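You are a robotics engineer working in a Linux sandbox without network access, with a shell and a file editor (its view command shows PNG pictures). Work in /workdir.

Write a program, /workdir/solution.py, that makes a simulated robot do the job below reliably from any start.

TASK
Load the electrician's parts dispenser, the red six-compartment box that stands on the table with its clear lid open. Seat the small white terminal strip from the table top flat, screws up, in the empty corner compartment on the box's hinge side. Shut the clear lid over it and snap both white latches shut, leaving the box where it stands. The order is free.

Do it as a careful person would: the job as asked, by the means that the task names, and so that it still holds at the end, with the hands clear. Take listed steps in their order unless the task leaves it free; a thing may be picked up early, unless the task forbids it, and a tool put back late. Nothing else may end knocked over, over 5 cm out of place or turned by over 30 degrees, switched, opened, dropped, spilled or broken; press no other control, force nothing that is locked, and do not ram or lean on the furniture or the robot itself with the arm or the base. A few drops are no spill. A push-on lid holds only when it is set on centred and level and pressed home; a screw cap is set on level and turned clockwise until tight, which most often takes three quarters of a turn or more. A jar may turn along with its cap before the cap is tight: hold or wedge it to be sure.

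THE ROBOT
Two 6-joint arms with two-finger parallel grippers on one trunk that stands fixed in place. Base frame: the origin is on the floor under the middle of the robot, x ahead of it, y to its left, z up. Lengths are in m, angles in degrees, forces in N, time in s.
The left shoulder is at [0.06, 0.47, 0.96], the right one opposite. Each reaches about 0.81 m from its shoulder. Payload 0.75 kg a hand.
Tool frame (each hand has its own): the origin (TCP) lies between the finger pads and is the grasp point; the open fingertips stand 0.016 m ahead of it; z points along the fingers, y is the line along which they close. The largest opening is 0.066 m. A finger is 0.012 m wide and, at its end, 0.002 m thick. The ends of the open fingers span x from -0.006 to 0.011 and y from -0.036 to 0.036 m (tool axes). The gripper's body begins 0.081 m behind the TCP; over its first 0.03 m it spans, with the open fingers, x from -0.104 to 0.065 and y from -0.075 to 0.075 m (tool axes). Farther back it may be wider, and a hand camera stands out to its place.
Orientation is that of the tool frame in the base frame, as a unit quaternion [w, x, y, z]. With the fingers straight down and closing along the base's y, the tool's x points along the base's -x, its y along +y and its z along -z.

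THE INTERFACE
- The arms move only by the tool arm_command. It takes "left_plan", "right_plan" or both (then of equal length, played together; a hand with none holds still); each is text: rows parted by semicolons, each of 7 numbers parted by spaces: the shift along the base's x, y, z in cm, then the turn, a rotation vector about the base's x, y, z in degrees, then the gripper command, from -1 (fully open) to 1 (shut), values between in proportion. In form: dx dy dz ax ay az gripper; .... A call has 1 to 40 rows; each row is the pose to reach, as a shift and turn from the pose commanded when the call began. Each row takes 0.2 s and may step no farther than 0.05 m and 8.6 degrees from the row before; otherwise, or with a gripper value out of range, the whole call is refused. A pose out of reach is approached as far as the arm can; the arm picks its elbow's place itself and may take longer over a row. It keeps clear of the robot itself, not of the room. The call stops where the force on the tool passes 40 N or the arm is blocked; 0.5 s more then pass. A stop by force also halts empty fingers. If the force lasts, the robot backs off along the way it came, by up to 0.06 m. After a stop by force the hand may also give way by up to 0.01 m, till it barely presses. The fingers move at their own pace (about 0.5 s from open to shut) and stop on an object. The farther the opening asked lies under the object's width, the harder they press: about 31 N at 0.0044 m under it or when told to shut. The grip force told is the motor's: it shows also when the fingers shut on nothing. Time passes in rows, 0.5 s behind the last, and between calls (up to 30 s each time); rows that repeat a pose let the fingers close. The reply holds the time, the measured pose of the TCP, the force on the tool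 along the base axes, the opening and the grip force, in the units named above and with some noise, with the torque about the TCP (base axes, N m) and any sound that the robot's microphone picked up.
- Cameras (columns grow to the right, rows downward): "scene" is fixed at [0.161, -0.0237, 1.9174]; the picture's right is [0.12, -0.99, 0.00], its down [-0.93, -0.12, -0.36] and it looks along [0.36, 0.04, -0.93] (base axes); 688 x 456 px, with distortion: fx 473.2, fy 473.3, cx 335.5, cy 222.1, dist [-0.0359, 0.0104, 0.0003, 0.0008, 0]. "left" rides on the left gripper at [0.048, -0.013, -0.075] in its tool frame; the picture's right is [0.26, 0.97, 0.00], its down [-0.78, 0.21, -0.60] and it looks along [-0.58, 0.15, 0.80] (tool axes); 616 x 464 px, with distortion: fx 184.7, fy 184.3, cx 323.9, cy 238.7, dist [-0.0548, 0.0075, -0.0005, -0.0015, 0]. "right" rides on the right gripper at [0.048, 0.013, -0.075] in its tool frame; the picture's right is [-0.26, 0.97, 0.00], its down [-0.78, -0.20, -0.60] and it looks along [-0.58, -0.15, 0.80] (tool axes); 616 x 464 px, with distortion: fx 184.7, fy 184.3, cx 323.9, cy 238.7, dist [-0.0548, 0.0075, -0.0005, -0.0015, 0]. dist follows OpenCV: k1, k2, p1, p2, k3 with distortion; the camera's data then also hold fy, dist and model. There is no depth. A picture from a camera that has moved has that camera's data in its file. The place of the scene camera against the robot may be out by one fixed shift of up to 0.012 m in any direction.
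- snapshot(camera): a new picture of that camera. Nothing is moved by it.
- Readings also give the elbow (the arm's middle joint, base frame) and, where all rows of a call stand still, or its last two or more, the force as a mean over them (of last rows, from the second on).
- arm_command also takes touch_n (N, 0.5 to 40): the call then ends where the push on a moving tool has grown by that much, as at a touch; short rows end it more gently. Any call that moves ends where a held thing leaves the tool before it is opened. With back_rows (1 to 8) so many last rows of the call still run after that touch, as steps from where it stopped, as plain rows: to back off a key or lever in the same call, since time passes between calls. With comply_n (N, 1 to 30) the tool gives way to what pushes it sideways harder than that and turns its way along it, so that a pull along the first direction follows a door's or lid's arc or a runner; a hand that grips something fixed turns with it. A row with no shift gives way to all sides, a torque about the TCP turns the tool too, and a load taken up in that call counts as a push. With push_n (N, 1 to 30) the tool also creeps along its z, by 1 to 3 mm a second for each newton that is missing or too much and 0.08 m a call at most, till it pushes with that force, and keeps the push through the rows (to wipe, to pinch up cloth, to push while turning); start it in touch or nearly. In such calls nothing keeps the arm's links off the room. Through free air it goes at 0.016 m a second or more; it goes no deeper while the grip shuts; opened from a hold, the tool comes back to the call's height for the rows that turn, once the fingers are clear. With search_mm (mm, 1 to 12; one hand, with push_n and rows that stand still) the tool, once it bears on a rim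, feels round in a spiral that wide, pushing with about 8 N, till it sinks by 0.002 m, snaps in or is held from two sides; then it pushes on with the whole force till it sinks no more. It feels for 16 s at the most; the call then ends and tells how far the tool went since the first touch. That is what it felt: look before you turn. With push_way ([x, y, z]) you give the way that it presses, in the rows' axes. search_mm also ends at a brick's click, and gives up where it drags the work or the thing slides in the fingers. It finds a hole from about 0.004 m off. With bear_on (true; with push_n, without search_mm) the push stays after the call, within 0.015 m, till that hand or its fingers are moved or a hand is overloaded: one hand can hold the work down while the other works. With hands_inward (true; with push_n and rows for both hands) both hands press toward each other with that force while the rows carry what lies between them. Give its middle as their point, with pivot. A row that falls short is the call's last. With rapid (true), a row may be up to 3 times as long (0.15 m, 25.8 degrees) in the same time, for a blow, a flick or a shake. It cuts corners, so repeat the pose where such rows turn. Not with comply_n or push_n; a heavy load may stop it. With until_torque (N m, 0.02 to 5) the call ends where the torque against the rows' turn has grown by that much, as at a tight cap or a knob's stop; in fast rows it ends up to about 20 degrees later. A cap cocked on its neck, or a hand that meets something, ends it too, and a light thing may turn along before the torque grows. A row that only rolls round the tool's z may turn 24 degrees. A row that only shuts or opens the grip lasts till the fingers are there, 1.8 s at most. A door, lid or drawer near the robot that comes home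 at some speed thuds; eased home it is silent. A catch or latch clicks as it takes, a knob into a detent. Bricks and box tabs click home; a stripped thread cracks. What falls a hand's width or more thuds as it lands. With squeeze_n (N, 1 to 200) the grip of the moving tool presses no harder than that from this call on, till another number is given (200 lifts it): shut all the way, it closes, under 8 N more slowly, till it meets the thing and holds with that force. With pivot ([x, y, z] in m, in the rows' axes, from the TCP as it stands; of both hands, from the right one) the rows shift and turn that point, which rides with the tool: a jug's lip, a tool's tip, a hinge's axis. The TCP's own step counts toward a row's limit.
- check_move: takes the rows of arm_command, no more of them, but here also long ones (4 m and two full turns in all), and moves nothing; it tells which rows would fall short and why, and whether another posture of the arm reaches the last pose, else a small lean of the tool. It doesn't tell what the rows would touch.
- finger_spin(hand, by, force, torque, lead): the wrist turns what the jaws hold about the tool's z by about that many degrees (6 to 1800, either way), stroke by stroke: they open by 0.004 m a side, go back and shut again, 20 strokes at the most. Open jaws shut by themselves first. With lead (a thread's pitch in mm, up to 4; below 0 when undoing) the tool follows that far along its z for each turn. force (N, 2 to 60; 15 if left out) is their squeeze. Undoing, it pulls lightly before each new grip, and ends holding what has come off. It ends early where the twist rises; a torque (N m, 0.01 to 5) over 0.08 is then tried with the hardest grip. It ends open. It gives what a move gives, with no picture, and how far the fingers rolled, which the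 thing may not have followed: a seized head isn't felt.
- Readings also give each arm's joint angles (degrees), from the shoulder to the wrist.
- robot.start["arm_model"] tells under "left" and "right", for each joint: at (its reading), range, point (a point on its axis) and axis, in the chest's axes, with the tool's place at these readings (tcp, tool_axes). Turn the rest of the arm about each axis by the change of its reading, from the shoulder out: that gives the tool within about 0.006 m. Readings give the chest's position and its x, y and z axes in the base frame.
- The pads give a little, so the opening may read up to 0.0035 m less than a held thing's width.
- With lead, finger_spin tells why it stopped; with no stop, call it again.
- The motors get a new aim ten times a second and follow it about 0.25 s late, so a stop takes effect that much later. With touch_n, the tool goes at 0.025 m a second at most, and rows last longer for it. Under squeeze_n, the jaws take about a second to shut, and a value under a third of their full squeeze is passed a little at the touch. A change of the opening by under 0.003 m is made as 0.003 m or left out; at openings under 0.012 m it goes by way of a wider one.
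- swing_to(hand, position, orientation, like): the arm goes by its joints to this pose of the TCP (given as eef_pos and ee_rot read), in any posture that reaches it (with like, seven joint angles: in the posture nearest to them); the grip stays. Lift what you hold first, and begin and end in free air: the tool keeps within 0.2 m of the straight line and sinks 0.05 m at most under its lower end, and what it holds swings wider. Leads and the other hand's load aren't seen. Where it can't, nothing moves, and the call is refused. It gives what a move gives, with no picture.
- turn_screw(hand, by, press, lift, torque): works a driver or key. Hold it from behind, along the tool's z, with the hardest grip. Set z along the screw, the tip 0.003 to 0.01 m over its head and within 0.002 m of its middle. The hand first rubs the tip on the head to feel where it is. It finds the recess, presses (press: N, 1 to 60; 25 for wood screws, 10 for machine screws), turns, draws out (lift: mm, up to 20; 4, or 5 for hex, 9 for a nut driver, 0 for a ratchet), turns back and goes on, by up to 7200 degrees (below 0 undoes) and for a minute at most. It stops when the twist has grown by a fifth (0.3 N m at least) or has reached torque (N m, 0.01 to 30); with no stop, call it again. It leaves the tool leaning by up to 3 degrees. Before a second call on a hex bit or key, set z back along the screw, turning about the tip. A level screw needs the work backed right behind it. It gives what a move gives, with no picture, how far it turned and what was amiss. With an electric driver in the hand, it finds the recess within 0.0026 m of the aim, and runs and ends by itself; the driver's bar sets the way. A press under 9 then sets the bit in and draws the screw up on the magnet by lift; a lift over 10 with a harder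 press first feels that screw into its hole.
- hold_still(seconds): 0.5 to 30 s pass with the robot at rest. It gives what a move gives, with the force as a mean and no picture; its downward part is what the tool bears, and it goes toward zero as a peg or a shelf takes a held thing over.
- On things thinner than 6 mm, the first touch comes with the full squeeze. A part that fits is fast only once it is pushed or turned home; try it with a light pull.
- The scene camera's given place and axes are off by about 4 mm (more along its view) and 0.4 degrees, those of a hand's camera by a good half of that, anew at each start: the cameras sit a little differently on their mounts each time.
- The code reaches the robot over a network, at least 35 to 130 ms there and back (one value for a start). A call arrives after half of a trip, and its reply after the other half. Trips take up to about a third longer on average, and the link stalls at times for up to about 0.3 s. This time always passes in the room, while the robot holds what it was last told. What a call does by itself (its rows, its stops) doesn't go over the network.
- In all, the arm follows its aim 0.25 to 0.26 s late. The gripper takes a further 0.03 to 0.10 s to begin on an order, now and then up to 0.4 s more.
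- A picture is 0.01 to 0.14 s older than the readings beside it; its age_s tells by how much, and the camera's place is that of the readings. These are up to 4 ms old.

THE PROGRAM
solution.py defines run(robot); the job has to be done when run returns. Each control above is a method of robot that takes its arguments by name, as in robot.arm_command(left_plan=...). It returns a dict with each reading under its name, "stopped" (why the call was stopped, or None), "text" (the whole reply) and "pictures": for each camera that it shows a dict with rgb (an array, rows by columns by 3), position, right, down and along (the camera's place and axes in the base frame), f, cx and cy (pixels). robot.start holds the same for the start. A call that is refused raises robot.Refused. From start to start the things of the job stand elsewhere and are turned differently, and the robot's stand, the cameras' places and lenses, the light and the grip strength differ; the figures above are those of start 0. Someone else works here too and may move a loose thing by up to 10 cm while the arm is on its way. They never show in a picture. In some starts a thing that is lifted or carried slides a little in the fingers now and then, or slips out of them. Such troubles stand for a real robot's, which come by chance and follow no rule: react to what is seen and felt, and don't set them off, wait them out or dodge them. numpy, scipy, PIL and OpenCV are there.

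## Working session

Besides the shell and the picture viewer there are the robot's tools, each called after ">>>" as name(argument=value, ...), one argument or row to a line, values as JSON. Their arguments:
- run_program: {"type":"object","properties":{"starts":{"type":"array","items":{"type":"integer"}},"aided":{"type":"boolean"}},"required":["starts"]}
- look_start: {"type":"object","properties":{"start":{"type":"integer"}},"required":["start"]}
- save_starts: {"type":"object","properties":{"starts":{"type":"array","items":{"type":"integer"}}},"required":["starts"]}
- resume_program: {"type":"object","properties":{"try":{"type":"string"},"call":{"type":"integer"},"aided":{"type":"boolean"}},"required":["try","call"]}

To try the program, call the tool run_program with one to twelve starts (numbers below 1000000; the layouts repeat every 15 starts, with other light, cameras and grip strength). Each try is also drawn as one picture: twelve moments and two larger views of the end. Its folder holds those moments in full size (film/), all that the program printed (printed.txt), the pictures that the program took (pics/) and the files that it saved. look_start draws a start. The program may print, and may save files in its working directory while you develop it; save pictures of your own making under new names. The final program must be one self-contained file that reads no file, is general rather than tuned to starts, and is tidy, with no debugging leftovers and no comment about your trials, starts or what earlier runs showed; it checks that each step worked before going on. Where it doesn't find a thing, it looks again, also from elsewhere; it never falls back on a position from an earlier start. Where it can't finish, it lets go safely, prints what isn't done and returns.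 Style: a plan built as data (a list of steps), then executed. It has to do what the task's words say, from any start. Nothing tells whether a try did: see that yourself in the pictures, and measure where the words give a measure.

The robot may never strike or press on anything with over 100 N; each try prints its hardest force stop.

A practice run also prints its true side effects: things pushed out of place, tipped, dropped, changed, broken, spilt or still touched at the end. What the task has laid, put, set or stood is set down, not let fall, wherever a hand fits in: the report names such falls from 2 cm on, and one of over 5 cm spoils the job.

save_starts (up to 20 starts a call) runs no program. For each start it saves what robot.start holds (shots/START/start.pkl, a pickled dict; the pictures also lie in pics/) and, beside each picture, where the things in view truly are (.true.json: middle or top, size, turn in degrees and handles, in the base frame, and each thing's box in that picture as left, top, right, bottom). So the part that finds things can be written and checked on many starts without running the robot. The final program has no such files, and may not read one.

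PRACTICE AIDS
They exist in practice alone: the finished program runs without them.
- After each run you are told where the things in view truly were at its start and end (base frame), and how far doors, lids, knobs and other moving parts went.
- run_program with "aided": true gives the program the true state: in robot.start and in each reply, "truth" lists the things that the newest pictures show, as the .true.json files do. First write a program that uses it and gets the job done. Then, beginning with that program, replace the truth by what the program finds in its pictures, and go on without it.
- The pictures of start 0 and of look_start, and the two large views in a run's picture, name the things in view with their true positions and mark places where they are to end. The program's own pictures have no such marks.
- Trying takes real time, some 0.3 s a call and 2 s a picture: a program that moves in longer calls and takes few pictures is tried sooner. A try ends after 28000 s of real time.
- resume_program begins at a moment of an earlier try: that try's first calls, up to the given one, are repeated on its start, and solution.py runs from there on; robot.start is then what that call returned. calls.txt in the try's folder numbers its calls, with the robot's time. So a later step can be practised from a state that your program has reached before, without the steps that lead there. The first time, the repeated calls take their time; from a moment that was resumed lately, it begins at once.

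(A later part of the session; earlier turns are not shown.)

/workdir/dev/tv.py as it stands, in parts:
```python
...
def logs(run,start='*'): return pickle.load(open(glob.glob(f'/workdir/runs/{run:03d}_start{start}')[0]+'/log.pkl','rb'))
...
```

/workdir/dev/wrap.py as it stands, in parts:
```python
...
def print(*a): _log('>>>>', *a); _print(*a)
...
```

```bash
cd /workdir; cat src/p5_job.py; cat dev/wrap.py dev/tr.sh dev/sum.py dev/pm.py dev/build.sh
```

```text
# ---------------------------------------------------------------- the job

class Job:
    """The robot, and what is known of the things so far."""

    def __init__(self, robot):
        self.robot = robot
        self.left, self.right = Arm(robot, 'left'), Arm(robot, 'right')
        self.box = self.cell = self.strip = None
        self.seatings = self.azimuth = None
        self.holder = self.hold = None
        self.way_back = []
        self.seated = False

    def overview(self):
        self.left.park()
        self.right.park()
        return View(self.robot.snapshot(camera='scene')['pictures']['scene'])

    def see_box(self, arm):
        view = arm.look()
        box = track_box(view, self.box)
        if box is None:
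            raise Trouble('the box is not where it was')
        self.box = box
        return view

    def see_strip(self, arm, reach):
        yaws = range(0, 180, 5) if reach > .02 else (-5, 0, 5)
        self.strip = track_strip(arm.look(), self.strip, reach, yaws)
        if self.strip is None:
            raise Trouble('the strip is not where it was')

    def see_hold(self, view):
        """Check that the left hand still has the strip much as it took it."""
        feel_strip(self.left, STRIP_WIDTH)
        strip = track_strip(view, self.left.pose @ self.hold, .01, (0,))
        if strip is None:
            raise Trouble('the strip has moved in the fingers')
        self.hold = self.left.pose.inverse() @ strip

    def see_seated(self, view):
        """Whether the strip lies flat, screws up, on the floor of its cell."""
        expected = self.box @ Pose(self.cell + (FLOOR + STRIP_HEIGHT) * UP, about('z', -45))
        for strip in filter(None, (track_strip(view, expected, .015, dark=dark) for dark in (False, True))):
            offset, slope = (strip.p - expected.p) @ self.box.R, angle_between(strip.R[:, 2], self.box.R[:, 2])
            if abs(offset[2]) < .006 and norm(offset) < .025 and slope < 9:
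                return True
        return False


def check_cameras(job):
    job.left.calibrate()
    job.right.calibrate()


def contents(view, box, side):
    """How much of something other than red plastic shows in a corner on the hinge side."""
    span = np.linspace(-.024, .024, 25)
    floor = [[CELL_X + x, side * CELL_Y + y, FLOOR + .005] for x in span for y in span]
    return np.percentile(view.at(view.green - .4 * view.red, box @ floor), 98)


def find_box(job):
    view = job.overview()
    job.box = search_box(view)
    if job.box is None:
        raise Trouble('the box was not found')
    if job.cell is None:
        side = min((-1, 1), key=lambda side: contents(view, job.box, side))
        job.cell = np.array([CELL_X, side * CELL_Y - .0015, 0])


def survey_corner(job):
    arm, point = job.left, job.box @ job.cell
    arm.travel(tool_at(point + .03 * UP, leaning(heading(point - arm.shoulder) - 8, 38)).backed(.06))
    job.see_box(arm)
    arm.follow([tool_at(job.box @ job.cell + .02 * UP, arm.pose.R).backed(.035)], .03)
    job.seated = job.see_seated(job.see_box(arm))
    job.seatings = seatings(arm, job.box, job.cell)
    arm.follow([arm.pose.backed(.04)])
    if not job.seatings:
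        raise Trouble('the empty corner is out of reach')


def find_strip(job):
    view = job.overview()
    score, job.strip = match_strip(view, towers(view), Pose(job.box.p - .034 * UP), .42)[0]
    if score < .55:
        raise Trouble('the strip was not found')


def hover(job, grasp):
    """Bring the open hand over the strip and see where it lies now."""
    arm, pose = grasp.arm, (job.strip @ grasp.tool).backed(HOVER)
    (job.right if arm is job.left else job.left).park()
    if abs(arm.joints(pose) - arm.joints(arm.pose)).max() > 30:
        arm.travel(pose)
    arm.follow([pose], FULL_OPENING)
    job.see_strip(arm, .05)


def take(job, grasp):
    """Come down on the strip, looking as the hand nears, and close on it."""
    arm = grasp.arm
    for back in (.05, .025, 0):
        if grasp.margin(job.box, job.strip) < -.001:
            raise Trouble('the strip cannot be taken this way')
        arm.follow([(job.strip @ grasp.tool).backed(back)], grasp.opening, step=.012)
        job.see_strip(arm, .015)
    job.holder, job.way_back = arm, [arm.pose]
    arm.grip(0)
    job.hold = arm.pose.inverse() @ job.strip
    feel_strip(arm, grasp.width)


def feel_strip(arm, width):
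    if not width - .005 < arm.width < width + .003:
        raise Trouble('the strip is not in the fingers')


def set_down(job, pose):
    """Lower the holding hand till the strip rests on the table, at about this tool pose, and let go."""
    arm = job.holder
    arm.lower(pose.shifted(height * UP) for height in np.arange(.012, -.03, -.004))
    job.strip = arm.pose @ job.hold
    release(job, .022)
    arm.follow([arm.pose.backed(HOVER)])


def release(job, play):
    arm, job.holder = job.holder, None
    arm.follow([arm.pose], free=False)
    arm.grip(min(arm.width + play, FULL_OPENING))


def stage_strip(job):
    """Unless the left hand can take it to the box as it lies, set the strip down where it can."""
    if seating_grasp(job.left, job.box, job.strip, job.seatings)[0] > .008:
        return
    places = list(staging_places(job.left, job.box, job.strip.p[2], job.seatings))
    grasps = [Grasp(arm, side, tilt) for arm in (job.right, job.left)
              for side in (0, 180, 90, 270) for tilt in range(-35, 46, 5)]
    grasp, _ = staging_move(grasps, job.box, job.strip, places)
    hover(job, grasp)
    grasps = [other for other in grasps if (other.arm, other.side) == (grasp.arm, grasp.side)]
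    places = [(merit, Pose([*place.p[:2], job.strip.p[2]], place.R)) for merit, place in places]
    grasp, way = staging_move(grasps, job.box, job.strip, places)
    arm = grasp.arm
    hover(job, grasp)
    take(job, grasp)
    arm.follow([strip @ grasp.tool for strip in way[1:3]])
    feel_strip(arm, grasp.width)
    set_down(job, way[-1] @ grasp.tool)
    job.see_strip(arm, .03)
    job.strip = Pose(job.strip.p, about('z', heading(job.strip.R[:, 0])))


def pick_strip(job):
    for _ in range(2):
        _, grasp, job.azimuth = seating_grasp(job.left, job.box, job.strip, job.seatings)
        if grasp is None:
            raise Trouble('the strip lies awkwardly for the left hand')
        hover(job, grasp)
    take(job, grasp)


def cell_pose(job, height):
    """The left tool's pose that holds the strip at a height over the rim of its cell."""
    pose = over_cell(job.left, job.box, job.cell + height * UP, job.hold @ STRIP_MIDDLE, job.azimuth)
    if pose is None:
        raise Trouble('the empty corner is out of reach')
    return pose


def carry_strip(job):
    arm = job.left
    for pose in carrying_way(arm.pose, cell_pose(job, ENTRY)):
        arm.follow([pose])
        job.way_back.append(pose)
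        job.see_hold(arm.look())


def lower_into_cell(job):
    """Lower the strip into its cell as far as the fingers fit; whether it went in."""
    arm = job.left
    for back in (.012, 0):
        arm.follow([cell_pose(job, ENTRY).backed(back)], step=.008)
        job.see_hold(job.see_box(arm))
    job.way_back[4:] = [arm.pose]
    for heights in (np.arange(.006, -.008, -.004), np.arange(-.011, -.04, -.004)):
        arm.lower(cell_pose(job, height) for height in heights)
        job.see_hold(job.see_box(arm))
        if (job.box.inverse() @ arm.pose @ job.hold @ STRIP_MIDDLE)[2] > max(heights[-1] + .007, -.012):
            arm.follow(job.way_back[4:], step=.008, free=False)
            return False
    return True


def seat_strip(job):
    arm = job.left
    job.see_box(arm)
    arm.follow([cell_pose(job, ENTRY).backed(.03)], step=.01)
    job.see_hold(job.see_box(arm))
    if not any(lower_into_cell(job) for _ in range(3)):
        raise Trouble('the strip did not go down into the corner')
    release(job, .008)
    arm.look()
    arm.follow([arm.pose.backed(.07)], step=.01)
    job.seated = job.see_seated(job.see_box(arm))
    if not job.seated:
        raise Trouble('the strip does not lie flat in the corner')


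def lid_pose(box, angle, lift=0., y=.085):
    """The tool pose with the fingers on either side of the lid's left edge, the lid at this angle."""
    lid = box @ Pose(HINGE, about('y', angle))
    along = box.R @ leaning(-68, 68)[:, 2]
    across = unit(np.cross(along, np.cross(along, lid.R[:, 2])))
    return tool_at(lid @ [-.115, y, lift], np.c_[np.cross(across, along), across, along])


def shut_lid(job):
    arm = job.left
    arm.grip(.044)
    arm.travel(lid_pose(job.box, 92).backed(.07))
    for back in (.06, .035):
        job.see_box(arm)
        arm.follow([lid_pose(job.box, 92).backed(back)])
    job.see_box(arm)
    arm.follow([lid_pose(job.box, 92)], step=.01)
    arm.follow([lid_pose(job.box, angle) for angle in (88, 84, 80)], .024, step=.01, free=False)
    for start, end in ((75, 55), (50, 35), (30, 5)):
        job.box = track_box(arm.look(), job.box) or job.box
        arm.follow([lid_pose(job.box, angle, .0135) for angle in np.linspace(start, end, 6)], step=.01, free=False)
    arm.follow([lid_pose(job.box, 0, .0135, y) for y in (.096, .12)], step=.003, free=False)
    arm.follow([arm.pose.shifted([-.03, .02, .08])])


# Stages of pinching a latch shut: the tool's lean, the fingers' gap, the opening asked, the press on the lid.
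PINCH = [(25, .066, .066, 4), (25, .058, .058, 6), (21, .055, .055, 6), (17, .052, .052, 6), (14, .049, .049, 10),
         (12, .046, .046, 14), (10, .044, .043, 19), (9, .043, .04, 23), (9, .042, .037, 27), (9, .042, .034, 29),
         (9, .042, .03, 29)]


def latch_pose(box, side, lean, opening):
    """The tool pose with one fingertip on the shut lid and the other ahead of a latch's plate."""
    R = box.R @ about('y', -lean) @ about('x', -27) @ leaning(-90, 0)
    return tool_at(box @ [-.044, side * LATCH_Y, .003], R, TIP_CORNER - [0, opening / 2, 0])


def snap_latch(job, side):
    arm = job.left
    arm.grip(FULL_OPENING)
    pose = latch_pose(job.box, side, 25, FULL_OPENING).backed(.06)
    if abs(arm.joints(pose) - arm.joints(arm.pose)).max() > 30:
        arm.travel(pose)
    for back in (.06, .03, .008):
        arm.follow([latch_pose(job.box, side, 25, FULL_OPENING).backed(back)], step=.01)
        job.see_box(arm)
    arm.follow([latch_pose(job.box, side, 25, FULL_OPENING)], step=.004, free=False)
    arm.heard = ''
    for lean, gap, opening, press in PINCH:
        arm.follow([latch_pose(job.box, side, lean, gap)], opening, press=press, rest=1, free=False)
        if 'click' in arm.heard:
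            break
    arm.follow([arm.pose], rest=1, free=False)
    arm.follow([arm.pose.backed(.006)], .05, step=.003, free=False)
    arm.follow([arm.pose.backed(.04)], step=.01)
    job.see_box(arm)
    if 'click' not in arm.heard:
        raise Trouble('the latch did not click')


def put_back(job):
    """Lay the strip where it was taken from, on an arc that flattens it if it dangles."""
    arm, origin = job.holder, job.way_back[0]
    ahead = unit(np.cross(UP, origin.R[:, 1])) * np.sign(np.cross(UP, origin.R[:, 1]) @ origin.R[:, 2])
    arc = [origin.shifted(.056 * ((np.cos(angle) - 1) * ahead + np.sin(angle) * UP))
           for angle in np.radians(np.arange(75, 14, -15))]
    if len(job.way_back) > 1:
        arm.follow(job.way_back[:1:-1] + arc[:1])
        arm.follow(arc, step=.008, free=False)
    set_down(job, origin)


def withdraw(job):
    """Put down what is held, and take both hands away."""
    if job.holder and job.holder.width > .008:
        put_back(job)
    job.holder = None
    for arm in (job.left, job.right):
        if job.box and arm.pose.p[2] < job.box.p[2] + .06:
            arm.follow([arm.pose.backed(.07)], step=.01)
        arm.park()


Step = namedtuple('Step', 'goal action again_from tries')

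PLAN = [
    Step('check the hand cameras', check_cameras, None, 2),
    Step('find the box', find_box, None, 3),
    Step('look into the empty corner', survey_corner, 'find the box', 3),
    Step('find the strip', find_strip, 'find the box', 2),
    Step('lay the strip ready', stage_strip, 'find the box', 3),
    Step('pick up the strip', pick_strip, 'find the box', 3),
    Step('carry the strip', carry_strip, 'find the box', 3),
    Step('seat the strip', seat_strip, 'find the box', 3),
    Step('shut the lid', shut_lid, None, 1),
    Step('snap the right latch', lambda job: snap_latch(job, -1), None, 2),
    Step('snap the left latch', lambda job: snap_latch(job, 1), None, 2),
    Step('take the hands away', Job.overview, None, 2),
]


def run(robot):
    job, goals = Job(robot), [step.goal for step in PLAN]
    index, failures = 0, dict.fromkeys(goals, 0)
    while index < len(PLAN):
        step = PLAN[index]
        try:
            if not (job.seated and 'strip' in step.goal):
                step.action(job)
            index += 1
        except (Trouble, robot.Refused) as trouble:
            print(f'Could not {step.goal}: {trouble}.')
            withdraw(job)
            failures[step.goal] += 1
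            if failures[step.goal] == step.tries:
                print('Not done:', ', '.join(goals[index:]) + '.')
                return
            index = goals.index(step.again_from or step.goal)


# ======== development wrapper
import pickle, time, traceback, sys
np.set_printoptions(precision=4, suppress=True, linewidth=200)
LOG = []; TRUTH = {}; JOB = []
_TRACE = open('trace.txt', 'w'); _print = print
def _log(*a): _print(*a, file=_TRACE, flush=True)
def print(*a): _log('>>>>', *a); _print(*a)
def _where():
    return '>'.join([f.name for f in traceback.extract_stack() if f.filename == __file__ and f.name not in ('run', 'call', '_where', 'w', '<lambda>', '<genexpr>', 'play', '<module>')][-4:])
def _truth():
    T = TRUTH; out = ''
    try:
        l, r, lid = (T['wiring compartment box ' + n] for n in ('left latch', 'right latch', 'lid'))
        Y = unit(np.array(l['pivot']) - r['pivot']); m = (np.array(l['pivot']) + r['pivot']) / 2; d = np.array(lid['pivot']) - m
        X = unit(d - Y * (d @ Y)); R = np.c_[X, Y, np.cross(X, Y)] @ about('y', 7.9); B = Pose(m + R @ [.0695, 0, .018], R)
        out += f" | box {B.p.round(3)} {turn_of(R).round(1)} ang {lid['now']},{l['now']},{r['now']}"
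        s = T['terminal strip']; out += f" strip {np.array(s['centre'])} inbox {((B.inverse() @ s['centre']) * 1000).round()} y{s['yaw']} t{s['tilt']}"
    except KeyError: pass
    return out
class Proxy:
    def __init__(s, robot): s.r = robot; s.start = robot.start; s.n = 0; s.last = ''; s.note(robot.start)
    def note(s, rep):
        for x in rep.get('truth') or []: TRUTH[x['name']] = x
    def __getattr__(s, name):
        f = getattr(s.r, name)
        if not callable(f) or name == 'Refused': return f
        def call(**kw):
            rep = f(**kw); s.n += 1; s.note(rep); d = dict(rep); d['kw'] = kw; d['n'] = s.n
            if JOB: d['job'] = {k: (v.p, v.R) for k, v in vars(JOB[0]).items() if isinstance(v, Pose)}; d['mounts'] = {a.side: [a.mount] for a in (JOB[0].left, JOB[0].right)}
            LOG.append((_where(), d))
            if name != 'snapshot':
                h = kw.get('hand') or [k for k in kw if k.endswith('_plan')][0][:-5]; t = _truth()
                _log(s.n, _where(), h[0], rep['time_s'], np.array(rep[h + '_eef_pos']), 'w', rep[h + '_gripper_width'], rep[h + '_gripper_force'], 'Fz', rep[h + '_contact_force'][2], rep['stopped'] or '', rep.get('heard') or '', t if t != s.last else ''); s.last = t
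            return rep
        return call
def _p(x): return (x.p, x.R) if isinstance(x, Pose) else x if isinstance(x, (int, float, range)) or (isinstance(x, tuple) and isinstance(x[0], int)) else None
def _spy(name, show):
    f = globals()[name]
    def w(*a, **k):
        t = time.process_time(); r = f(*a, **k); LOG and LOG[-1][1].setdefault('calls', []).append((name, [_p(x) for x in a[1:]], _p(r))); _log('     ', name, str(show(r, *a)).replace('array', '').replace(' ', ''), '%.1fs' % (time.process_time() - t)); return r
    globals()[name] = w
def _d(a, b): return None if b is None else ((a.change_to(b) * [1e3, 1e3, 1e3, 1, 1, 1]).round(1))
_spy('track_box', lambda r, v, g: r and (_d(g, r), np.array(refine_box(v, r, (2,))[1:]), turn_of(r.R).round(1)))
_spy('track_strip', lambda r, v, g, *a: r and (_d(g, r), refine_strip(v, brass(v), r)[1].sum(), 'inbox', ((JOB[0].box.inverse() @ r @ STRIP_MIDDLE) * 1000).round(1)))
_spy('measure_mount', lambda r, *a: None if r is None else (r * 1000).round(1))
_spy('seatings', lambda r, *a: [(x[0], round(x[1], 1)) for x in r])
_spy('staging_move', lambda r, *a: (r[0].arm.side, r[0].side, r[0].tilt, r[1][-1].p, round(heading(r[1][-1].R[:, 0]))))
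_spy('contents', lambda r, *a: round(r, 1))
_follow = Arm.follow
def w(s, path, *a, **k):
    _follow(s, path, *a, **k); _log('         miss', _d(path[-1], s.pose), 'q', s.joints(s.pose).round())
Arm.follow = w
_init = Job.__init__
def w(s, robot): _init(s, robot); JOB.append(s)
Job.__init__ = w
_run = run
def run(robot):
    try: _run(Proxy(robot))
    except Exception: print(traceback.format_exc()[-700:])
    finally: pickle.dump(LOG, open('log.pkl', 'wb'))
#!/bin/bash
# tr.sh run start from to : a part of a trace
sed -n "/^$3 /,/^$4 /p" /workdir/runs/$(printf %03d $1)_start$2/trace.txt | sed 's/  */ /g; s/\[ /[/g; s/ \]/]/g; s/ [0-9.]*s$//; s/ang 9[12][.0-9]*,45.[0-9],45.[0-9] //; s/strip \[[^]]*\] inbox/in/' | awk '/^ miss/{printf "%s", $0; next} {printf "\n%s", $0}' | cut -c1-${W:-260}; echo
import sys,glob,re
# sum.py run : a short account of each try
for d in sorted(glob.glob(f'/workdir/runs/{int(sys.argv[1]):03d}_start*'),key=lambda s:int(s.split('start')[1])):
    L=open(d+'/trace.txt').read().split('\n'); box=[(l,re.search(r'box \[(.*?)\]',l)) for l in L if '| box' in l]
    P=[[float(x) for x in m.group(1).split()] for l,m in box]
    def at(key):
        i=[k for k,(l,m) in enumerate(box) if key in l]
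        return P[i[0]-1] if i else P[-1]
    df=lambda a,b:[round((y-x)*1e3) for x,y in zip(a[:2],b[:2])]
    ev=[l.split()[0]+':'+l.split()[1].split('>')[0]+':'+w for l in L for w in ('thud','click') if re.match(r'\d',l) and w in l]
    print(d.split('/')[-1],P and ('seat',df(P[0],at('shut_lid')),'lid',df(at('shut_lid'),at('snap_latch')),'latch',df(at('snap_latch'),P[-1]),re.sub(r' +',' ',box[-1][0].split('] ang')[-1])),*ev)
    for k,l in enumerate(L):
        if l.startswith('>>>>'): print('     ',[x for x in L[:k] if re.match(r'\d',x)][-1].split()[0],l[5:])
from pics import *
import os
# pm.py run:start:n ... : pictures from several tries
ims=[]; S=float(os.environ.get('Z',1)); cache={}
for a in sys.argv[1:]:
    r,s,n=map(int,a.split(':'))
    if (r,s) not in cache: cache[r,s]={d['n']:(t,d) for t,d in logs(r,s)}
    L=cache[r,s]; t,d=L[n]; v=viewof(d); nx=L.get(n+1,L[n])[1]['job']; im=draw(v,np.zeros((0,3)),S=S)
    if not os.environ.get('RAW'):
        if 'box' in nx: b=Pose(*nx['box']); draw(v,b@visible_edges(v,b)[0],im,S=S,r=3)
    if os.environ.get('CROP'):
        x0,y0,x1,y1=(int(int(k)*S) for k in os.environ['CROP'].split(',')); im=im[y0:y1,x0:x1].copy()
    cv2.putText(im,a,(5,18),0,.6,(0,0,255),2); ims.append(im)
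savemont(ims,int(os.environ.get('C',2)))
#!/bin/bash
cat /workdir/src/p*.py > /workdir/solution.py
[ "$1" = final ] || cat /workdir/dev/wrap.py "$@" >> /workdir/solution.py
python3 -c "import ast;ast.parse(open('/workdir/solution.py').read())"
```

```bash
cd /workdir; grep -n -E "^[0-9]+ " runs/021_start3/trace.txt | cut -c1-60 | awk '{printf "%s %s; ", $1,$2}' | cut -c1-2500; echo; python3 dev/sum.py 21
```

```text
3:3 check_cameras>calibrate>swing; 5:5 overview>park>travel>swing; 6:6 overview>park>travel>swing; 9:8 survey_corner>travel>swing; 10:9 survey_corner>travel>swing; 11:10 survey_corner>travel>swing; 13:12 survey_corner>follow; 19:14 survey_corner>follow; 21:15 overview>park>travel>swing; 22:16 overview>park>travel>swing; 23:17 overview>park>travel>swing; 25:19 stage_strip>hover>travel>swing; 26:20 stage_strip>hover>travel>swing; 27:21 stage_strip>hover>travel>swing; 28:22 stage_strip>hover>follow; 32:24 stage_strip>hover>follow; 35:26 stage_strip>take>follow; 38:28 stage_strip>take>follow; 41:30 stage_strip>take>follow; 44:32 stage_strip>take>grip; 45:33 stage_strip>follow; 47:34 stage_strip>set_down>lower>follow; 49:35 stage_strip>set_down>lower>follow; 51:36 stage_strip>set_down>release>follow; 53:37 stage_strip>set_down>release>grip; 54:38 stage_strip>set_down>follow; 57:40 hover>park>travel>swing; 58:41 hover>park>travel>swing; 59:42 hover>park>travel>swing; 60:43 pick_strip>hover>travel>swing; 61:44 pick_strip>hover>travel>swing; 62:45 pick_strip>hover>follow; 65:47 pick_strip>hover>follow; 68:49 pick_strip>take>follow; 71:51 pick_strip>take>follow; 74:53 pick_strip>take>follow; 77:55 pick_strip>take>grip; 78:56 carry_strip>follow; 82:58 withdraw>put_back>follow; 

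021_start2 ('seat', [0, 5], 'lid', [-4, -3], 'latch', [2, -1], ' -0.0,45.7,0.0 strip [0.568 0.003 0.893] inbox [ 35. -73. -30.] y-30.0 t3') 107:shut_lid:thud 129:snap_latch:click
      129 Could not snap the right latch: the left arm was stopped: stopped in row 2 (left hand): the force on the tool passed its limit at 40 N (the readings are from after the stop); the commanded pose is now the measured one.
      142 Could not snap the right latch: the box is not where it was.
      147 Not done: snap the right latch, snap the left latch, take the hands away.
021_start3 ('seat', [0, 0], 'lid', [0, 0], 'latch', [0, 0], ' 91.9,45.5,45.3 strip [ 0.399 -0.068 0.887] inbox [-132. -141. -56.] y131.0 t0')
      56 Could not carry the strip: the strip has moved in the fingers.
      58 ^^^^^
021_start6 ('seat', [-1, 2], 'lid', [-9, -11], 'latch', [2, -5], ' -0.0,0.0,0.0 strip [0.566 0.039 0.891] inbox [ 35. -71. -31.] y-32.0 t0') 146:shut_lid:thud 168:snap_latch:click 193:snap_latch:click
      32 Could not lay the strip ready: the strip is not in the fingers.
021_start7 ('seat', [-1, 2], 'lid', [-3, -3], 'latch', [11, -11], ' -0.0,0.0,0.0 strip [0.631 0.094 0.893] inbox [ 35. -69. -30.] y141.0 t2') 194:snap_latch:click 219:snap_latch:click
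      87 Could not seat the strip: the strip did not go down into the corner.
021_start8 ('seat', [0, 0], 'lid', [0, 0], 'latch', [0, 0], ' 91.9,45.5,45.3 strip [ 0.45 -0.052 0.887] inbox [ -81. -175. -50.] y-34.0 t0')
      47 Could not pick up the strip: the strip lies awkwardly for the left hand.
      69 Could not pick up the strip: the strip cannot be taken this way.
      91 Could not pick up the strip: the strip cannot be taken this way.
      95 Not done: pick up the strip, carry the strip, seat the strip, shut the lid, snap the right latch, snap the left latch, take the hands away.
```

```bash
cd /workdir; dev/tr.sh 21 3 45 58 | cut -c1-330; cd dev; python3 pm.py 21:3:54 21:3:57; cat pics.py tv.py
```

```text
45 pick_strip>hover>follow l 75.2 [0.3745 -0.0536 0.9907] w 0.066 0.1 Fz -3.0  miss [0.6 -1.5 0.8 -0.3 -0.2 0.1] q [62. 35. 55. -11. 64. -155.]
 track_strip (([7.3,-1.5,0.6,1.5,-2.9,-6.3]),np.int64(12),'inbox',([-116.7,-161.5,-26.9]))
47 pick_strip>hover>follow l 78.9 [0.3753 -0.0501 0.9859] w 0.066 0.0 Fz 3.9  miss [-0.3 -1.5 -0.5 0. 0. 0.3] q [62. 32. 64. -14. 55. -160.]
 track_strip (([-1.1,-0.9,-0.7,0.9,-3.5,0.]),np.int64(12),'inbox',([-117.2,-162.4,-27.5]))
49 pick_strip>take>follow l 83.1 [0.3918 -0.0701 0.9442] w 0.0399 0.0 Fz 2.8  miss [0.1 -2.3 1.6 -0.6 -0.1 -0.] q [63. 38. 61. -19. 50. -157.]
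 track_strip (([-3.4,-0.6,0.9,-0.7,1.5,-0.4]),np.int64(12),'inbox',([-120.7,-163.2,-26.6]))
51 pick_strip>take>follow l 84.9 [0.3989 -0.0764 0.9217] w 0.0399 0.1 Fz -0.4  miss [-1.4 0.1 -1.3 0.3 -0.1 -0.] q [62. 42. 58. -17. 49. -159.]
 track_strip (([-1.6,-0.2,-1.1,0.3,0.7,-0.]),np.int64(12),'inbox',([-122.4,-163.6,-27.6]))
53 pick_strip>take>follow l 86.8 [0.4088 -0.0847 0.9008] w 0.0399 0.0 Fz -1.4  miss [-0.6 0.9 -0.2 0.1 0.3 0.1] q [61. 46. 54. -15. 50. -160.]
 track_strip (([-1.1,0.5,-0.8,-0.2,-1.2,-0.]),np.int64(12),'inbox',([-123.4,-163.2,-28.4]))
55 pick_strip>take>grip l 89.0 [0.4102 -0.0848 0.9001] w 0.0171 23.2 Fz 1.2 | box [0.536 0.073 0.929] [0. 5.9 0.] in [-122. -144. -54.] y140.0 t1
56 carry_strip>follow l 90.3 [0.3955 -0.0725 0.9289] w 0.0186 0.0 Fz -1.7 | box [0.536 0.073 0.929] [0. 5.9 0.] in [-133. -136. -44.] y138.0 t22 miss [-0.2 0.3 -0.7 0.1 0.1 0.] q [62. 41. 59. -15. 51. -159.]
 track_strip None
>>>> Could not carry the strip: the strip has moved in the fingers.
58 withdraw>put_back>follow l 91.8 [0.3934 -0.0697 0.9333] w 0.0 18.2 Fz -4.0 stopped in row 1 (left hand): the held thing left the tool; the commanded pose is now the measured one | box [0.536 0.073 0.929] [0. 5.9 0.] in [-132. -141. -56.] y131.0 t0

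from tv import *
# pics.py run n n n ... : pictures by call number, with the box as the job knew it
def viewof(d):
    (name,pic),=d['pictures'].items(); v=View(pic)
    if name!='scene' and d['mounts'][name]:
        S=np.array([[.26,.97,0],[-.78,.21,-.6],[-.58,.15,.8]]).T if name=='left' else np.array([[-.26,.97,0],[-.78,-.2,-.6],[-.58,-.15,.8]]).T
        v.camera=v.camera.shifted(v.camera.R@S.T@np.median(d['mounts'][name],axis=0))
    return v
if __name__=='__main__':
    L={d['n']:(t,d) for t,d in logs(int(sys.argv[1]),os.environ.get('S','*'))} if (os:=__import__('os')) else 0
    ims=[]; a=sys.argv[2:]; S=float(os.environ.get('Z',1.5))
    for n in map(int,a):
        t,d=L[n]; v=viewof(d); nx=L.get(n+1,L[n])[1]['job']; im=draw(v,np.zeros((0,3)),S=S)
        if not os.environ.get('RAW'):
            if 'box' in nx: b=Pose(*nx['box']); draw(v,b@visible_edges(v,b)[0],im,S=S)
            if 'strip' in nx: draw(v,Pose(*nx['strip'])@SCREWS,im,(0,0,255),S=S)
        cv2.putText(im,f'{n} {t}',(5,18),0,.6,(0,0,255),2); ims.append(im)
    savemont(ims,int(os.environ.get('C',2)))
import sys,pickle,glob,json,time
exec(''.join(open(f).read() for f in sorted(glob.glob('/workdir/src/p*.py'))))
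np.set_printoptions(precision=4,suppress=True,linewidth=170)
def things(k):
    T={}
    for f in glob.glob(f'/workdir/shots/{k}/pics/*.true.json'):
        for x in json.load(open(f))['things']: T[x['name']]=x
    return T
def logs(run,start='*'): return pickle.load(open(glob.glob(f'/workdir/runs/{run:03d}_start{start}')[0]+'/log.pkl','rb'))
def draw(v,P,img=None,col=(0,255,0),S=2,r=4):
    if img is None: img=cv2.resize(np.clip(v.rgb,0,255).astype(np.uint8),None,fx=S,fy=S,interpolation=cv2.INTER_CUBIC)
    for p in v.project(P): cv2.circle(img,(int((p[0]+.5)*S*4),int((p[1]+.5)*S*4)),r,col,-1,cv2.LINE_AA,2)
    return img
def savemont(ims,cols,out='/tmp/m.png'):
    h=max(i.shape[0] for i in ims); w=max(i.shape[1] for i in ims)
    W=np.zeros((h*((len(ims)+cols-1)//cols),w*cols,3),np.uint8)
    for k,i in enumerate(ims): W[k//cols*h:k//cols*h+i.shape[0],k%cols*w:k%cols*w+i.shape[1]]=i
    cv2.imwrite(out,W[...,::-1])
class Fake:
    def __init__(s,k): s.start=pickle.load(open(f'/workdir/shots/{k}/start.pkl','rb'))
def layout(k):
    T=things(k); s=T['terminal strip']; g=np.array(T['empty corner of the wiring compartment box']['top']); R=about('y',5.9)
    return Pose(g-R@[CELL_X,-CELL_Y,FLOOR],R),Pose([*s['centre'][:2],.895],about('z',s['yaw']))
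```

View /tmp/m.png

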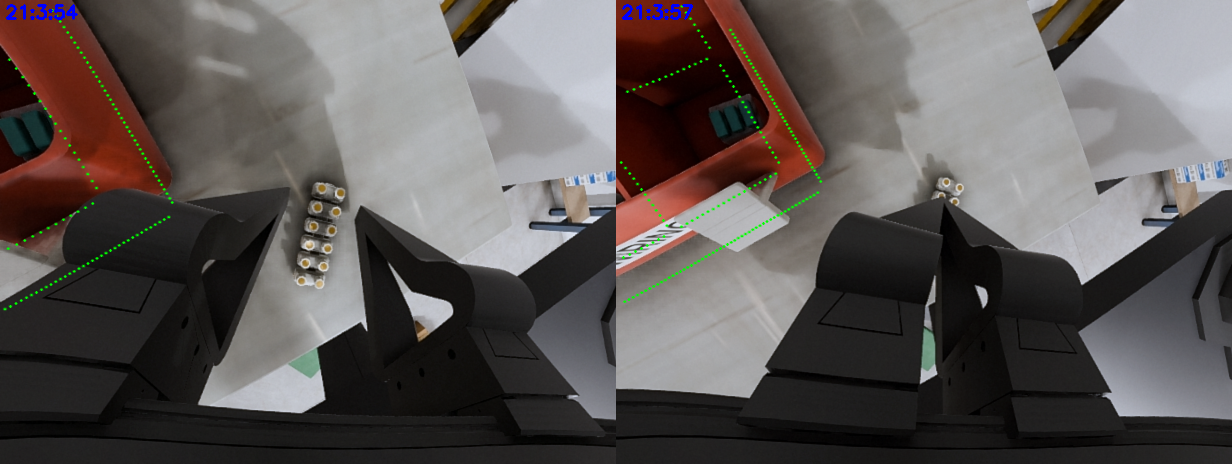

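```bash
cd /workdir; grep -n -E "^[0-9]+ " runs/021_start7/trace.txt | awk '{split($1,a,":"); if (a[2]>=45 && a[2]<=90) printf "%s ", a[2]}'; W=300 dev/tr.sh 21 7 58 87 | sed 's/seat_strip>//; s/np.int64//'
```

```text
45 46 47 49 51 53 55 57 58 60 62 65 67 69 71 73 74 76 78 80 81 83 85 87 88 89 90 
58 carry_strip>follow l 85.1 [0.4613 -0.03 0.9197] w 0.017 32.9 Fz -0.1 | box [0.586 0.173 0.929] [0. 5.9 0.] in [-128. -197. -25.] y111.0 t0 miss [-0.5 0. -3.1 0.2 0.1 0.1] q [49. 50. 40. 8. 68. 159.]
 track_strip (([0.1,2.4,0.6,0.1,0.5,-0.7]),(12),'inbox',([-125.8,-195.,-20.9]))
60 carry_strip>follow l 87.1 [0.4498 -0.0005 0.9953] w 0.017 33.3 Fz 0.7 | box [0.586 0.173 0.929] [0. 5.9 0.] in [-147. -168. 48.] y111.0 t0 miss [-0.8 0. -2.2 0.2 0.1 -0.] q [48. 40. 44. 8. 75. 158.]
 track_strip (([0.,-0.,0.,0.1,-0.1,0.]),(12),'inbox',([-146.7,-162.2,51.7]))
62 carry_strip>follow l 90.2 [0.6047 0.1265 0.997] w 0.017 33.1 Fz -9.5 | box [0.586 0.173 0.929] [0. 5.9 0.] in [4. -42. 64.] y140.0 t6 miss [0.4 1.9 -0.5 0.3 0.2 0.1] q [30. 44. 38. 8. 70. 170.]
 track_strip (([0.,0.,0.2,-0.9,-0.2,0.]),(12),'inbox',([4.2,-39.8,67.3]))
 track_box (([-0.3,2.4,2.2,0.2,-0.2,0.7]),([99,25]),([2.4,7.3,0.8]))
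65 follow l 92.6 [0.6182 0.1146 0.9678] w 0.017 33.7 Fz -4.9 | box [0.586 0.173 0.929] [0. 5.9 0.] in [20. -54. 37.] y141.0 t7 miss [0.2 1.7 0.2 0. 0.2 0.4] q [31. 50. 34. 7. 68. 172.]
 track_box (([1.1,-1.,0.2,-0.2,-0.2,-0.1]),([101,14]),([2.2,7.1,0.7]))
 track_strip (([-0.,-0.,-0.1,-0.1,0.1,0.1]),(12),'inbox',([20.6,-54.9,37.5]))
67 lower_into_cell>follow l 94.9 [0.6273 0.1058 0.9495] w 0.017 33.4 Fz 4.4 | box [0.586 0.173 0.929] [0. 5.9 0.] in [30. -62. 16.] y141.0 t7 miss [2. -0. -3.1 0. -0.3 0.3] q [31. 54. 29. 7. 68. 172.]
 track_box (([0.1,-1.4,-1.5,-0.,-0.3,0.]),([99,9]),([2.2,6.8,0.7]))
 track_strip (([-0.,0.,-0.1,-0.1,0.3,0.1]),(12),'inbox',([31.3,-63.1,19.4]))
69 lower_into_cell>follow l 96.5 [0.6298 0.0988 0.9462] w 0.017 33.1 Fz -2.8 | box [0.586 0.173 0.929] [0. 5.9 0.] in [34. -69. 16.] y140.0 t8 miss [0.1 -1.5 5.2 -0.4 -0.5 -0.1] q [31. 57. 25. 7. 69. 172.]
 track_box (([0.6,-0.5,2.,0.,0.2,-0.]),([89,11]),([2.2,7.,0.7]))
 track_strip (([-0.,-0.,-0.,0.2,0.2,-0.]),(12),'inbox',([33.9,-70.1,17.1]))
71 lower_into_cell>lower>follow l 98.1 [0.63 0.1005 0.9447] w 0.017 32.8 Fz -2.3 | box [0.586 0.173 0.929] [0. 5.9 0.] in [34. -67. 15.] y140.0 t7 miss [0.7 0.5 9.8 -0.3 -0.7 -0.1] q [31. 57. 25. 7. 69. 172.]
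 track_box (([0.,0.6,0.8,0.,-0.1,0.]),([92,7]),([2.2,6.9,0.7]))
 track_strip (([0.,-0.,-0.,-0.1,0.3,-0.]),(12),'inbox',([34.3,-68.8,15.]))
73 lower_into_cell>follow l 99.9 [0.63 0.0977 0.943] w 0.017 33.2 Fz -5.5 | box [0.586 0.173 0.929] [0. 5.9 0.] in [35. -70. 16.] y140.0 t8 miss [-0.2 1. -3. 0.2 0.3 -0.1] q [31. 58. 23. 7. 70. 172.]
74 lower_into_cell>follow l 101.1 [0.6246 0.1047 0.9505] w 0.017 32.8 Fz 1.1 | box [0.586 0.173 0.929] [0. 5.9 0.] in [29. -62. 16.] y140.0 t7 miss [-1.2 0. -3.7 0.1 0.4 -0.2] q [31. 53. 30. 7. 67. 171.]
 track_box (([0.4,-0.6,2.8,-0.3,-0.4,-0.]),([100,9]),([1.9,6.5,0.7]))
 track_strip (([-0.,0.,0.,0.3,-0.8,0.]),(12),'inbox',([28.4,-63.4,15.4]))
76 lower_into_cell>follow l 103.1 [0.6317 0.0996 0.9504] w 0.017 33.1 Fz 5.7 | box [0.586 0.173 0.929] [0. 5.9 0.] in [35. -68. 20.] y140.0 t8 miss [1.3 -0.3 3.1 -0.2 -0.3 -0.2] q [31. 57. 23. 7. 70. 172.]
 track_box (([-2.1,1.6,-6.2,0.5,0.9,0.1]),([88,13]),([2.5,7.4,0.8]))
 track_strip (([-0.,-0.,-0.1,-0.2,0.4,0.]),(12),'inbox',([36.3,-70.1,22.9]))
78 lower_into_cell>lower>follow l 104.7 [0.63 0.1012 0.9447] w 0.017 32.9 Fz -1.5 | box [0.586 0.173 0.929] [0. 5.9 0.] in [34. -66. 15.] y140.0 t7 miss [2.1 -0.5 13. -0.5 -1.3 -0.2] q [31. 58. 23. 6. 70. 172.]
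 track_box (([1.3,-1.,3.4,-0.2,-0.4,-0.1]),([89,10]),([2.3,7.,0.7]))
 track_strip (([0.,-0.,0.,-0.1,0.1,0.]),(12),'inbox',([34.5,-67.8,15.4]))
80 lower_into_cell>follow l 106.3 [0.6329 0.0986 0.949] w 0.017 33.5 Fz 1.8 | box [0.586 0.173 0.929] [0. 5.9 0.] in [36. -69. 19.] y141.0 t8 miss [1.2 0.4 0.7 -0.2 -0.4 0.3] q [31. 58. 23. 7. 69. 172.]
81 lower_into_cell>follow l 107.6 [0.6247 0.1044 0.9526] w 0.017 33.7 Fz 1.7 | box [0.586 0.173 0.929] [0. 5.9 0.] in [29. -64. 22.] y141.0 t8 miss [-0.8 -0.2 -1.5 -0.1 0.1 0.1] q [31. 53. 30. 7. 67. 172.]
 track_box (([0.,0.4,0.6,-0.2,-0.2,-0.]),([97,10]),([2.1,6.8,0.7]))
 track_strip (([-0.,-0.,-0.1,0.1,-0.2,0.1]),(12),'inbox',([29.3,-65.3,22.]))
83 lower_into_cell>follow l 109.7 [0.6308 0.1027 0.9477] w 0.0167 33.0 Fz -0.1 | box [0.586 0.173 0.929] [0. 5.9 0.] in [34. -65. 18.] y141.0 t8 miss [1. 1.8 2.9 -0. -0.2 0.1] q [31. 56. 25. 7. 69. 172.]
 track_box (([0.6,-0.2,-0.5,0.2,0.,0.]),([88,7]),([2.4,6.9,0.7]))
 track_strip (([-0.,0.,0.1,-0.4,0.,0.1]),(12),'inbox',([35.,-66.7,18.2]))
85 lower_into_cell>lower>follow l 111.4 [0.6304 0.1016 0.9468] w 0.0167 33.0 Fz -4.7 | box [0.586 0.173 0.929] [0. 5.9 0.] in [34. -66. 17.] y140.0 t7 miss [0.8 0.6 10.9 -0.2 -0.8 -0.1] q [31. 57. 25. 6. 69. 172.]
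 track_box (([-0.,-0.5,0.,-0.1,0.1,0.]),([88,10]),([2.2,6.9,0.7]))
 track_strip (([0.,0.,0.,-0.2,0.4,-0.]),(12),'inbox',([34.5,-67.5,17.]))
87 lower_into_cell>follow l 113.4 [0.6315 0.1024 0.9492] w 0.0167 33.4 Fz -3.5 | box [0.586 0.173 0.929] [0. 5.9 0.] in [35. -65. 19.] y140.0 t8
```

```bash
cd /workdir; ls runs/021_start7 runs/021_start7/film; grep -n "seatings\|staging_move" runs/021_start7/trace.txt; W=300 dev/tr.sh 21 7 135 156 | sed 's/seat_strip>//; s/np.int64//' | grep -v track_; cd dev; python3 pm.py 21:7:72 21:7:79
```

```text
runs/021_start7:
calls.txt
film
film.png
log.pkl
pics
printed.txt
solution.py
trace.txt

runs/021_start7/film:
00_0s.png
01_25s.png
02_40s.png
03_65s.png
04_84s.png
05_110s.png
06_133s.png
07_152s.png
08_182s.png
09_229s.png
10_270s.png
11_300s.png
18:      seatings [(-40,34.2),(-42,36.5)] 0.1s
24:      staging_move ('left',0,-35,([0.4607,-0.0361,0.8882]),110) 0.8s
31:      staging_move ('left',0,-35,([0.4607,-0.0361,0.8876]),110) 0.4s
168:      seatings [(-40,34.2),(-42,36.5)] 0.0s
```

View /tmp/m.png

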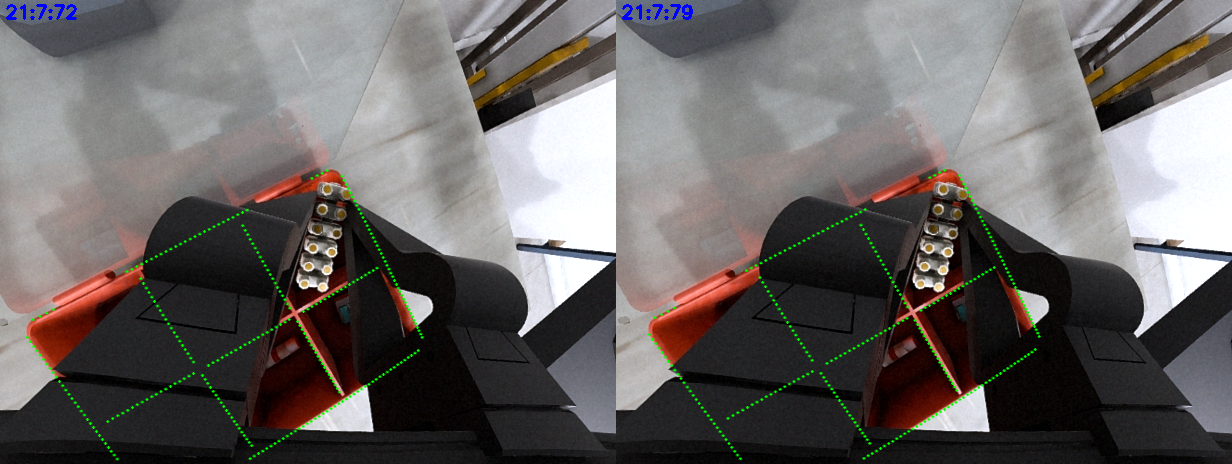

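View /workdir/runs/021_start7/film/05_110s.png

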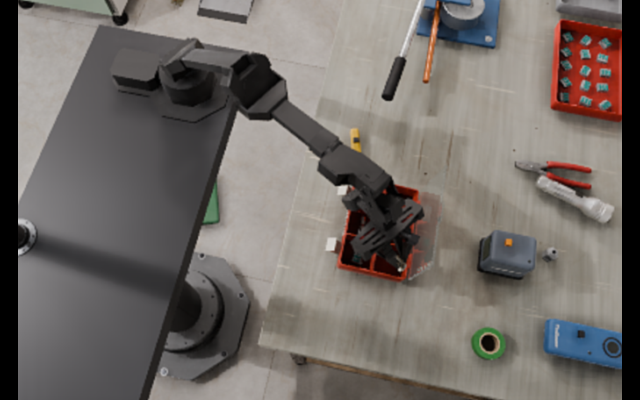

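```bash
cd /workdir; grep -E "^(12[0-9]|13[0-9]|14[0-9]|15[0-9]|16[0-9]) " runs/021_start7/trace.txt | cut -d' ' -f1 | tr '\n' ' '; W=300 dev/tr.sh 21 7 133 160 | sed 's/seat_strip>//; s/np.int64//' | grep -v track_ | head -30; grep -E "^(67|69|71|78|85) " runs/021_start7/trace.txt | grep -o "ang [^ ]*"
```

```text
120 122 124 125 127 129 132 134 136 138 139 140 141 143 144 145 146 147 148 150 151 153 155 156 157 158 160 162 164 165 167 169 
ang 91.9,45.5,45.3
ang 91.9,45.5,45.3
ang 91.9,45.5,45.3
ang 91.9,45.5,45.3
ang 91.9,45.5,45.3
```

```bash
cd /workdir; W=300 dev/tr.sh 21 7 129 145 | sed 's/seat_strip>//; s/np.int64//' | grep -v track_ | head -30; cat > dev/t21.py <<'E'
from tv import *
L={d['n']:(t,d) for t,d in logs(21,7)}
for n in (65,67,69,71,73,74,76,78,80,83,85,87,134,136,138,139,140,141):
    t,d=L[n]; print(n,d['left_joint angles'],d['left_contact_force'],d['left_torque'],d['kw']['left_plan'].split(';')[-1])
E
cd dev; python3 t21.py
```

```text
129 carry_strip>follow l 181.7 [0.6049 0.1252 0.9937] w 0.0167 33.4 Fz -8.5 | box [0.586 0.173 0.929] [0. 5.9 0.] in [6. -43. 60.] y138.0 t9 miss [-0.1 -0.9 -2.4 0.1 -0.1 -0.3] q [30. 44. 41. 10. 67. 167.]
132 follow l 184.0 [0.6195 0.1135 0.9678] w 0.0167 33.1 Fz -4.1 | box [0.586 0.173 0.929] [0. 5.9 0.] in [22. -55. 36.] y139.0 t9 miss [1.8 -0.2 -0.5 -0. -0. 0.2] q [30. 50. 33. 9. 68. 169.]
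134 lower_into_cell>follow l 186.1 [0.6258 0.1055 0.955] w 0.0167 33.2 Fz -4.2 | box [0.586 0.173 0.929] [0. 5.9 0.] in [30. -63. 23.] y139.0 t9 miss [1.5 -0.5 1.2 -0.1 -0.4 0.2] q [30. 53. 30. 8. 67. 169.]
136 lower_into_cell>follow l 188.1 [0.6288 0.1019 0.9449] w 0.0167 33.4 Fz -5.3 | box [0.586 0.173 0.929] [0. 5.9 0.] in [34. -66. 14.] y139.0 t9 miss [-0.5 0.9 0.7 0.2 0.1 -0.2] q [31. 57. 25. 8. 69. 169.]
138 lower_into_cell>lower>follow l 189.7 [0.6276 0.102 0.9312] w 0.0167 32.8 Fz -1.5 | box [0.586 0.173 0.929] [0. 5.9 0.] in [34. -66. -1.] y139.0 t8 miss [-1. 1.6 -5.4 0.3 0.4 0.1] q [31. 55. 30. 9. 66. 169.]
139 lower_into_cell>lower>follow l 190.5 [0.6281 0.1003 0.933] w 0.0167 33.4 Fz 0.6 | box [0.586 0.173 0.929] [0. 5.9 0.] in [35. -68. 3.] y139.0 t9 miss [-0. -0.3 0.4 -0.1 -0.1 -0.] q [31. 55. 31. 9. 65. 169.]
140 lower_into_cell>lower>follow l 191.3 [0.6282 0.0997 0.9303] w 0.0167 32.9 Fz 2.2 | box [0.586 0.173 0.929] [0. 5.9 0.] in [35. -69. -0.] y139.0 t9 miss [0.5 -1. 1.7 -0.3 -0.1 0.1] q [31. 55. 32. 9. 64. 169.]
141 lower_into_cell>lower>follow l 192.2 [0.6273 0.1006 0.9243] w 0.0167 33.2 Fz 1.8 | box [0.586 0.173 0.929] [0. 5.9 0.] in [35. -68. -6.] y139.0 t9 miss [0.1 -0.3 -0.4 -0.1 -0.2 0.] q [31. 54. 34. 9. 62. 168.]
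143 lower_into_cell>lower>follow l 193.7 [0.6263 0.1011 0.9185] w 0.0167 33.5 Fz 0.2 | box [0.586 0.173 0.929] [0. 5.9 0.] in [35. -67. -12.] y139.0 t9 miss [0.4 0.2 -0.8 -0. -0.3 0.2] q [31. 54. 36. 9. 61. 168.]
144 lower_into_cell>lower>follow l 194.5 [0.6259 0.1015 0.9137] w 0.0167 32.9 Fz 0.9 | box [0.586 0.173 0.929] [0. 5.9 0.] in [35. -67. -17.] y139.0 t9 miss [0.5 0.5 -1.7 -0. -0.3 0.2] q [31. 53. 38. 9. 60. 168.]
145 lower_into_cell>lower>follow l 195.3 [0.6241 0.1025 0.9123] w 0.0167 32.7 Fz -4.1 | box [0.586 0.173 0.929] [0. 5.9 0.] in [33. -66. -18.] y139.0 t9

65 [30.6, 50.0, 0.0, 33.5, 6.9, 68.0, 171.6] [-25.5, 16.4, -4.9] [0.21, 0.4, -0.1] 1.314 -1.581 -2.868 -0.363 -0.804 0.458 1.000
67 [30.9, 54.2, 0.0, 29.1, 6.7, 67.4, 171.8] [10.2, -5.5, 4.4] [0.13, 0.33, -0.07] 0.811 -0.842 -1.444 -0.353 -0.589 -0.262 1.000
69 [31.3, 56.8, 0.0, 24.8, 6.7, 68.5, 171.9] [-20.6, 12.2, -2.8] [-0.28, -0.27, 0.05] 0.244 -0.541 -0.999 0.088 0.111 -0.384 1.000
71 [31.1, 56.9, 0.0, 24.9, 6.7, 68.7, 171.7] [2.3, -1.2, -2.3] [0.1, 0.01, 0.03] 0.157 0.312 1.992 -0.837 -1.609 0.150 1.000
73 [31.3, 57.8, 0.0, 23.3, 6.7, 69.3, 172.0] [-23.7, 15.5, -5.5] [-0.12, -0.3, 0.0] -0.120 -0.571 -1.808 0.489 1.517 0.028 1.000
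74 [31.0, 53.4, 0.0, 30.5, 7.1, 66.8, 171.3] [23.5, -14.4, 1.1] [0.32, 0.33, 0.0] -0.351 1.032 3.700 -1.101 -2.108 0.002 1.000
76 [31.1, 57.4, 0.0, 23.0, 6.8, 69.4, 171.7] [2.8, -1.3, 5.7] [0.13, 0.32, -0.08] 0.408 -0.673 -3.577 1.289 2.030 0.142 1.000
78 [31.1, 57.5, 0.0, 23.6, 6.5, 69.8, 171.7] [6.4, -3.2, -1.5] [-0.27, -0.27, 0.0] -0.163 0.176 1.458 -0.145 -0.689 -0.018 1.000
80 [31.1, 57.9, 0.0, 22.3, 6.8, 69.4, 172.2] [-5.5, 3.2, 1.8] [0.33, 0.34, -0.05] 0.590 -0.242 -1.007 -0.645 -0.096 0.123 1.000
83 [30.9, 56.2, 0.0, 25.7, 6.8, 68.3, 171.6] [-12.1, 7.0, -0.1] [0.01, 0.17, 0.01] 0.610 -0.261 -3.704 1.450 1.793 -0.041 1.000
85 [31.1, 56.6, 0.0, 25.1, 6.4, 68.7, 171.6] [-26.2, 16.6, -4.7] [-0.29, -0.27, 0.05] -0.273 -0.378 0.094 0.214 -0.108 -0.440 1.000
87 [30.9, 56.6, 0.0, 24.7, 6.9, 68.8, 171.4] [9.0, -6.2, -3.5] [0.14, 0.06, 0.02] 0.287 0.323 2.947 -1.614 -1.940 0.299 1.000
134 [30.5, 53.5, 0.0, 29.5, 8.5, 67.4, 168.9] [-25.7, 15.1, -4.2] [0.17, 0.43, -0.15] 0.625 -0.800 -1.225 -0.273 -0.473 -0.318 1.000
136 [30.6, 56.7, 0.0, 25.2, 8.5, 69.1, 168.9] [-26.1, 16.2, -5.3] [-0.24, -0.31, 0.03] 0.131 -0.334 -1.201 0.644 0.878 -0.486 1.000
138 [30.7, 55.4, 0.0, 30.2, 8.5, 65.5, 168.7] [21.6, -12.2, -1.5] [0.31, 0.32, -0.03] 0.063 -0.133 2.099 -1.588 -2.508 0.372 1.000
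139 [30.8, 55.1, 0.0, 30.8, 8.6, 64.7, 168.7] [26.2, -14.8, 0.6] [0.33, 0.3, -0.06] -0.063 -0.050 -0.391 -0.248 0.180 0.130 1.000
140 [30.8, 54.8, 0.0, 31.7, 8.8, 63.8, 168.7] [32.8, -19.0, 2.2] [0.29, 0.35, -0.06] -0.009 0.036 -0.404 -0.005 0.033 0.172 1.000
141 [30.8, 54.1, 0.0, 34.3, 8.9, 62.0, 168.2] [34.5, -18.8, 1.8] [0.2, 0.41, -0.04] -0.009 0.036 -0.404 0.221 -0.192 -0.300 1.000
```

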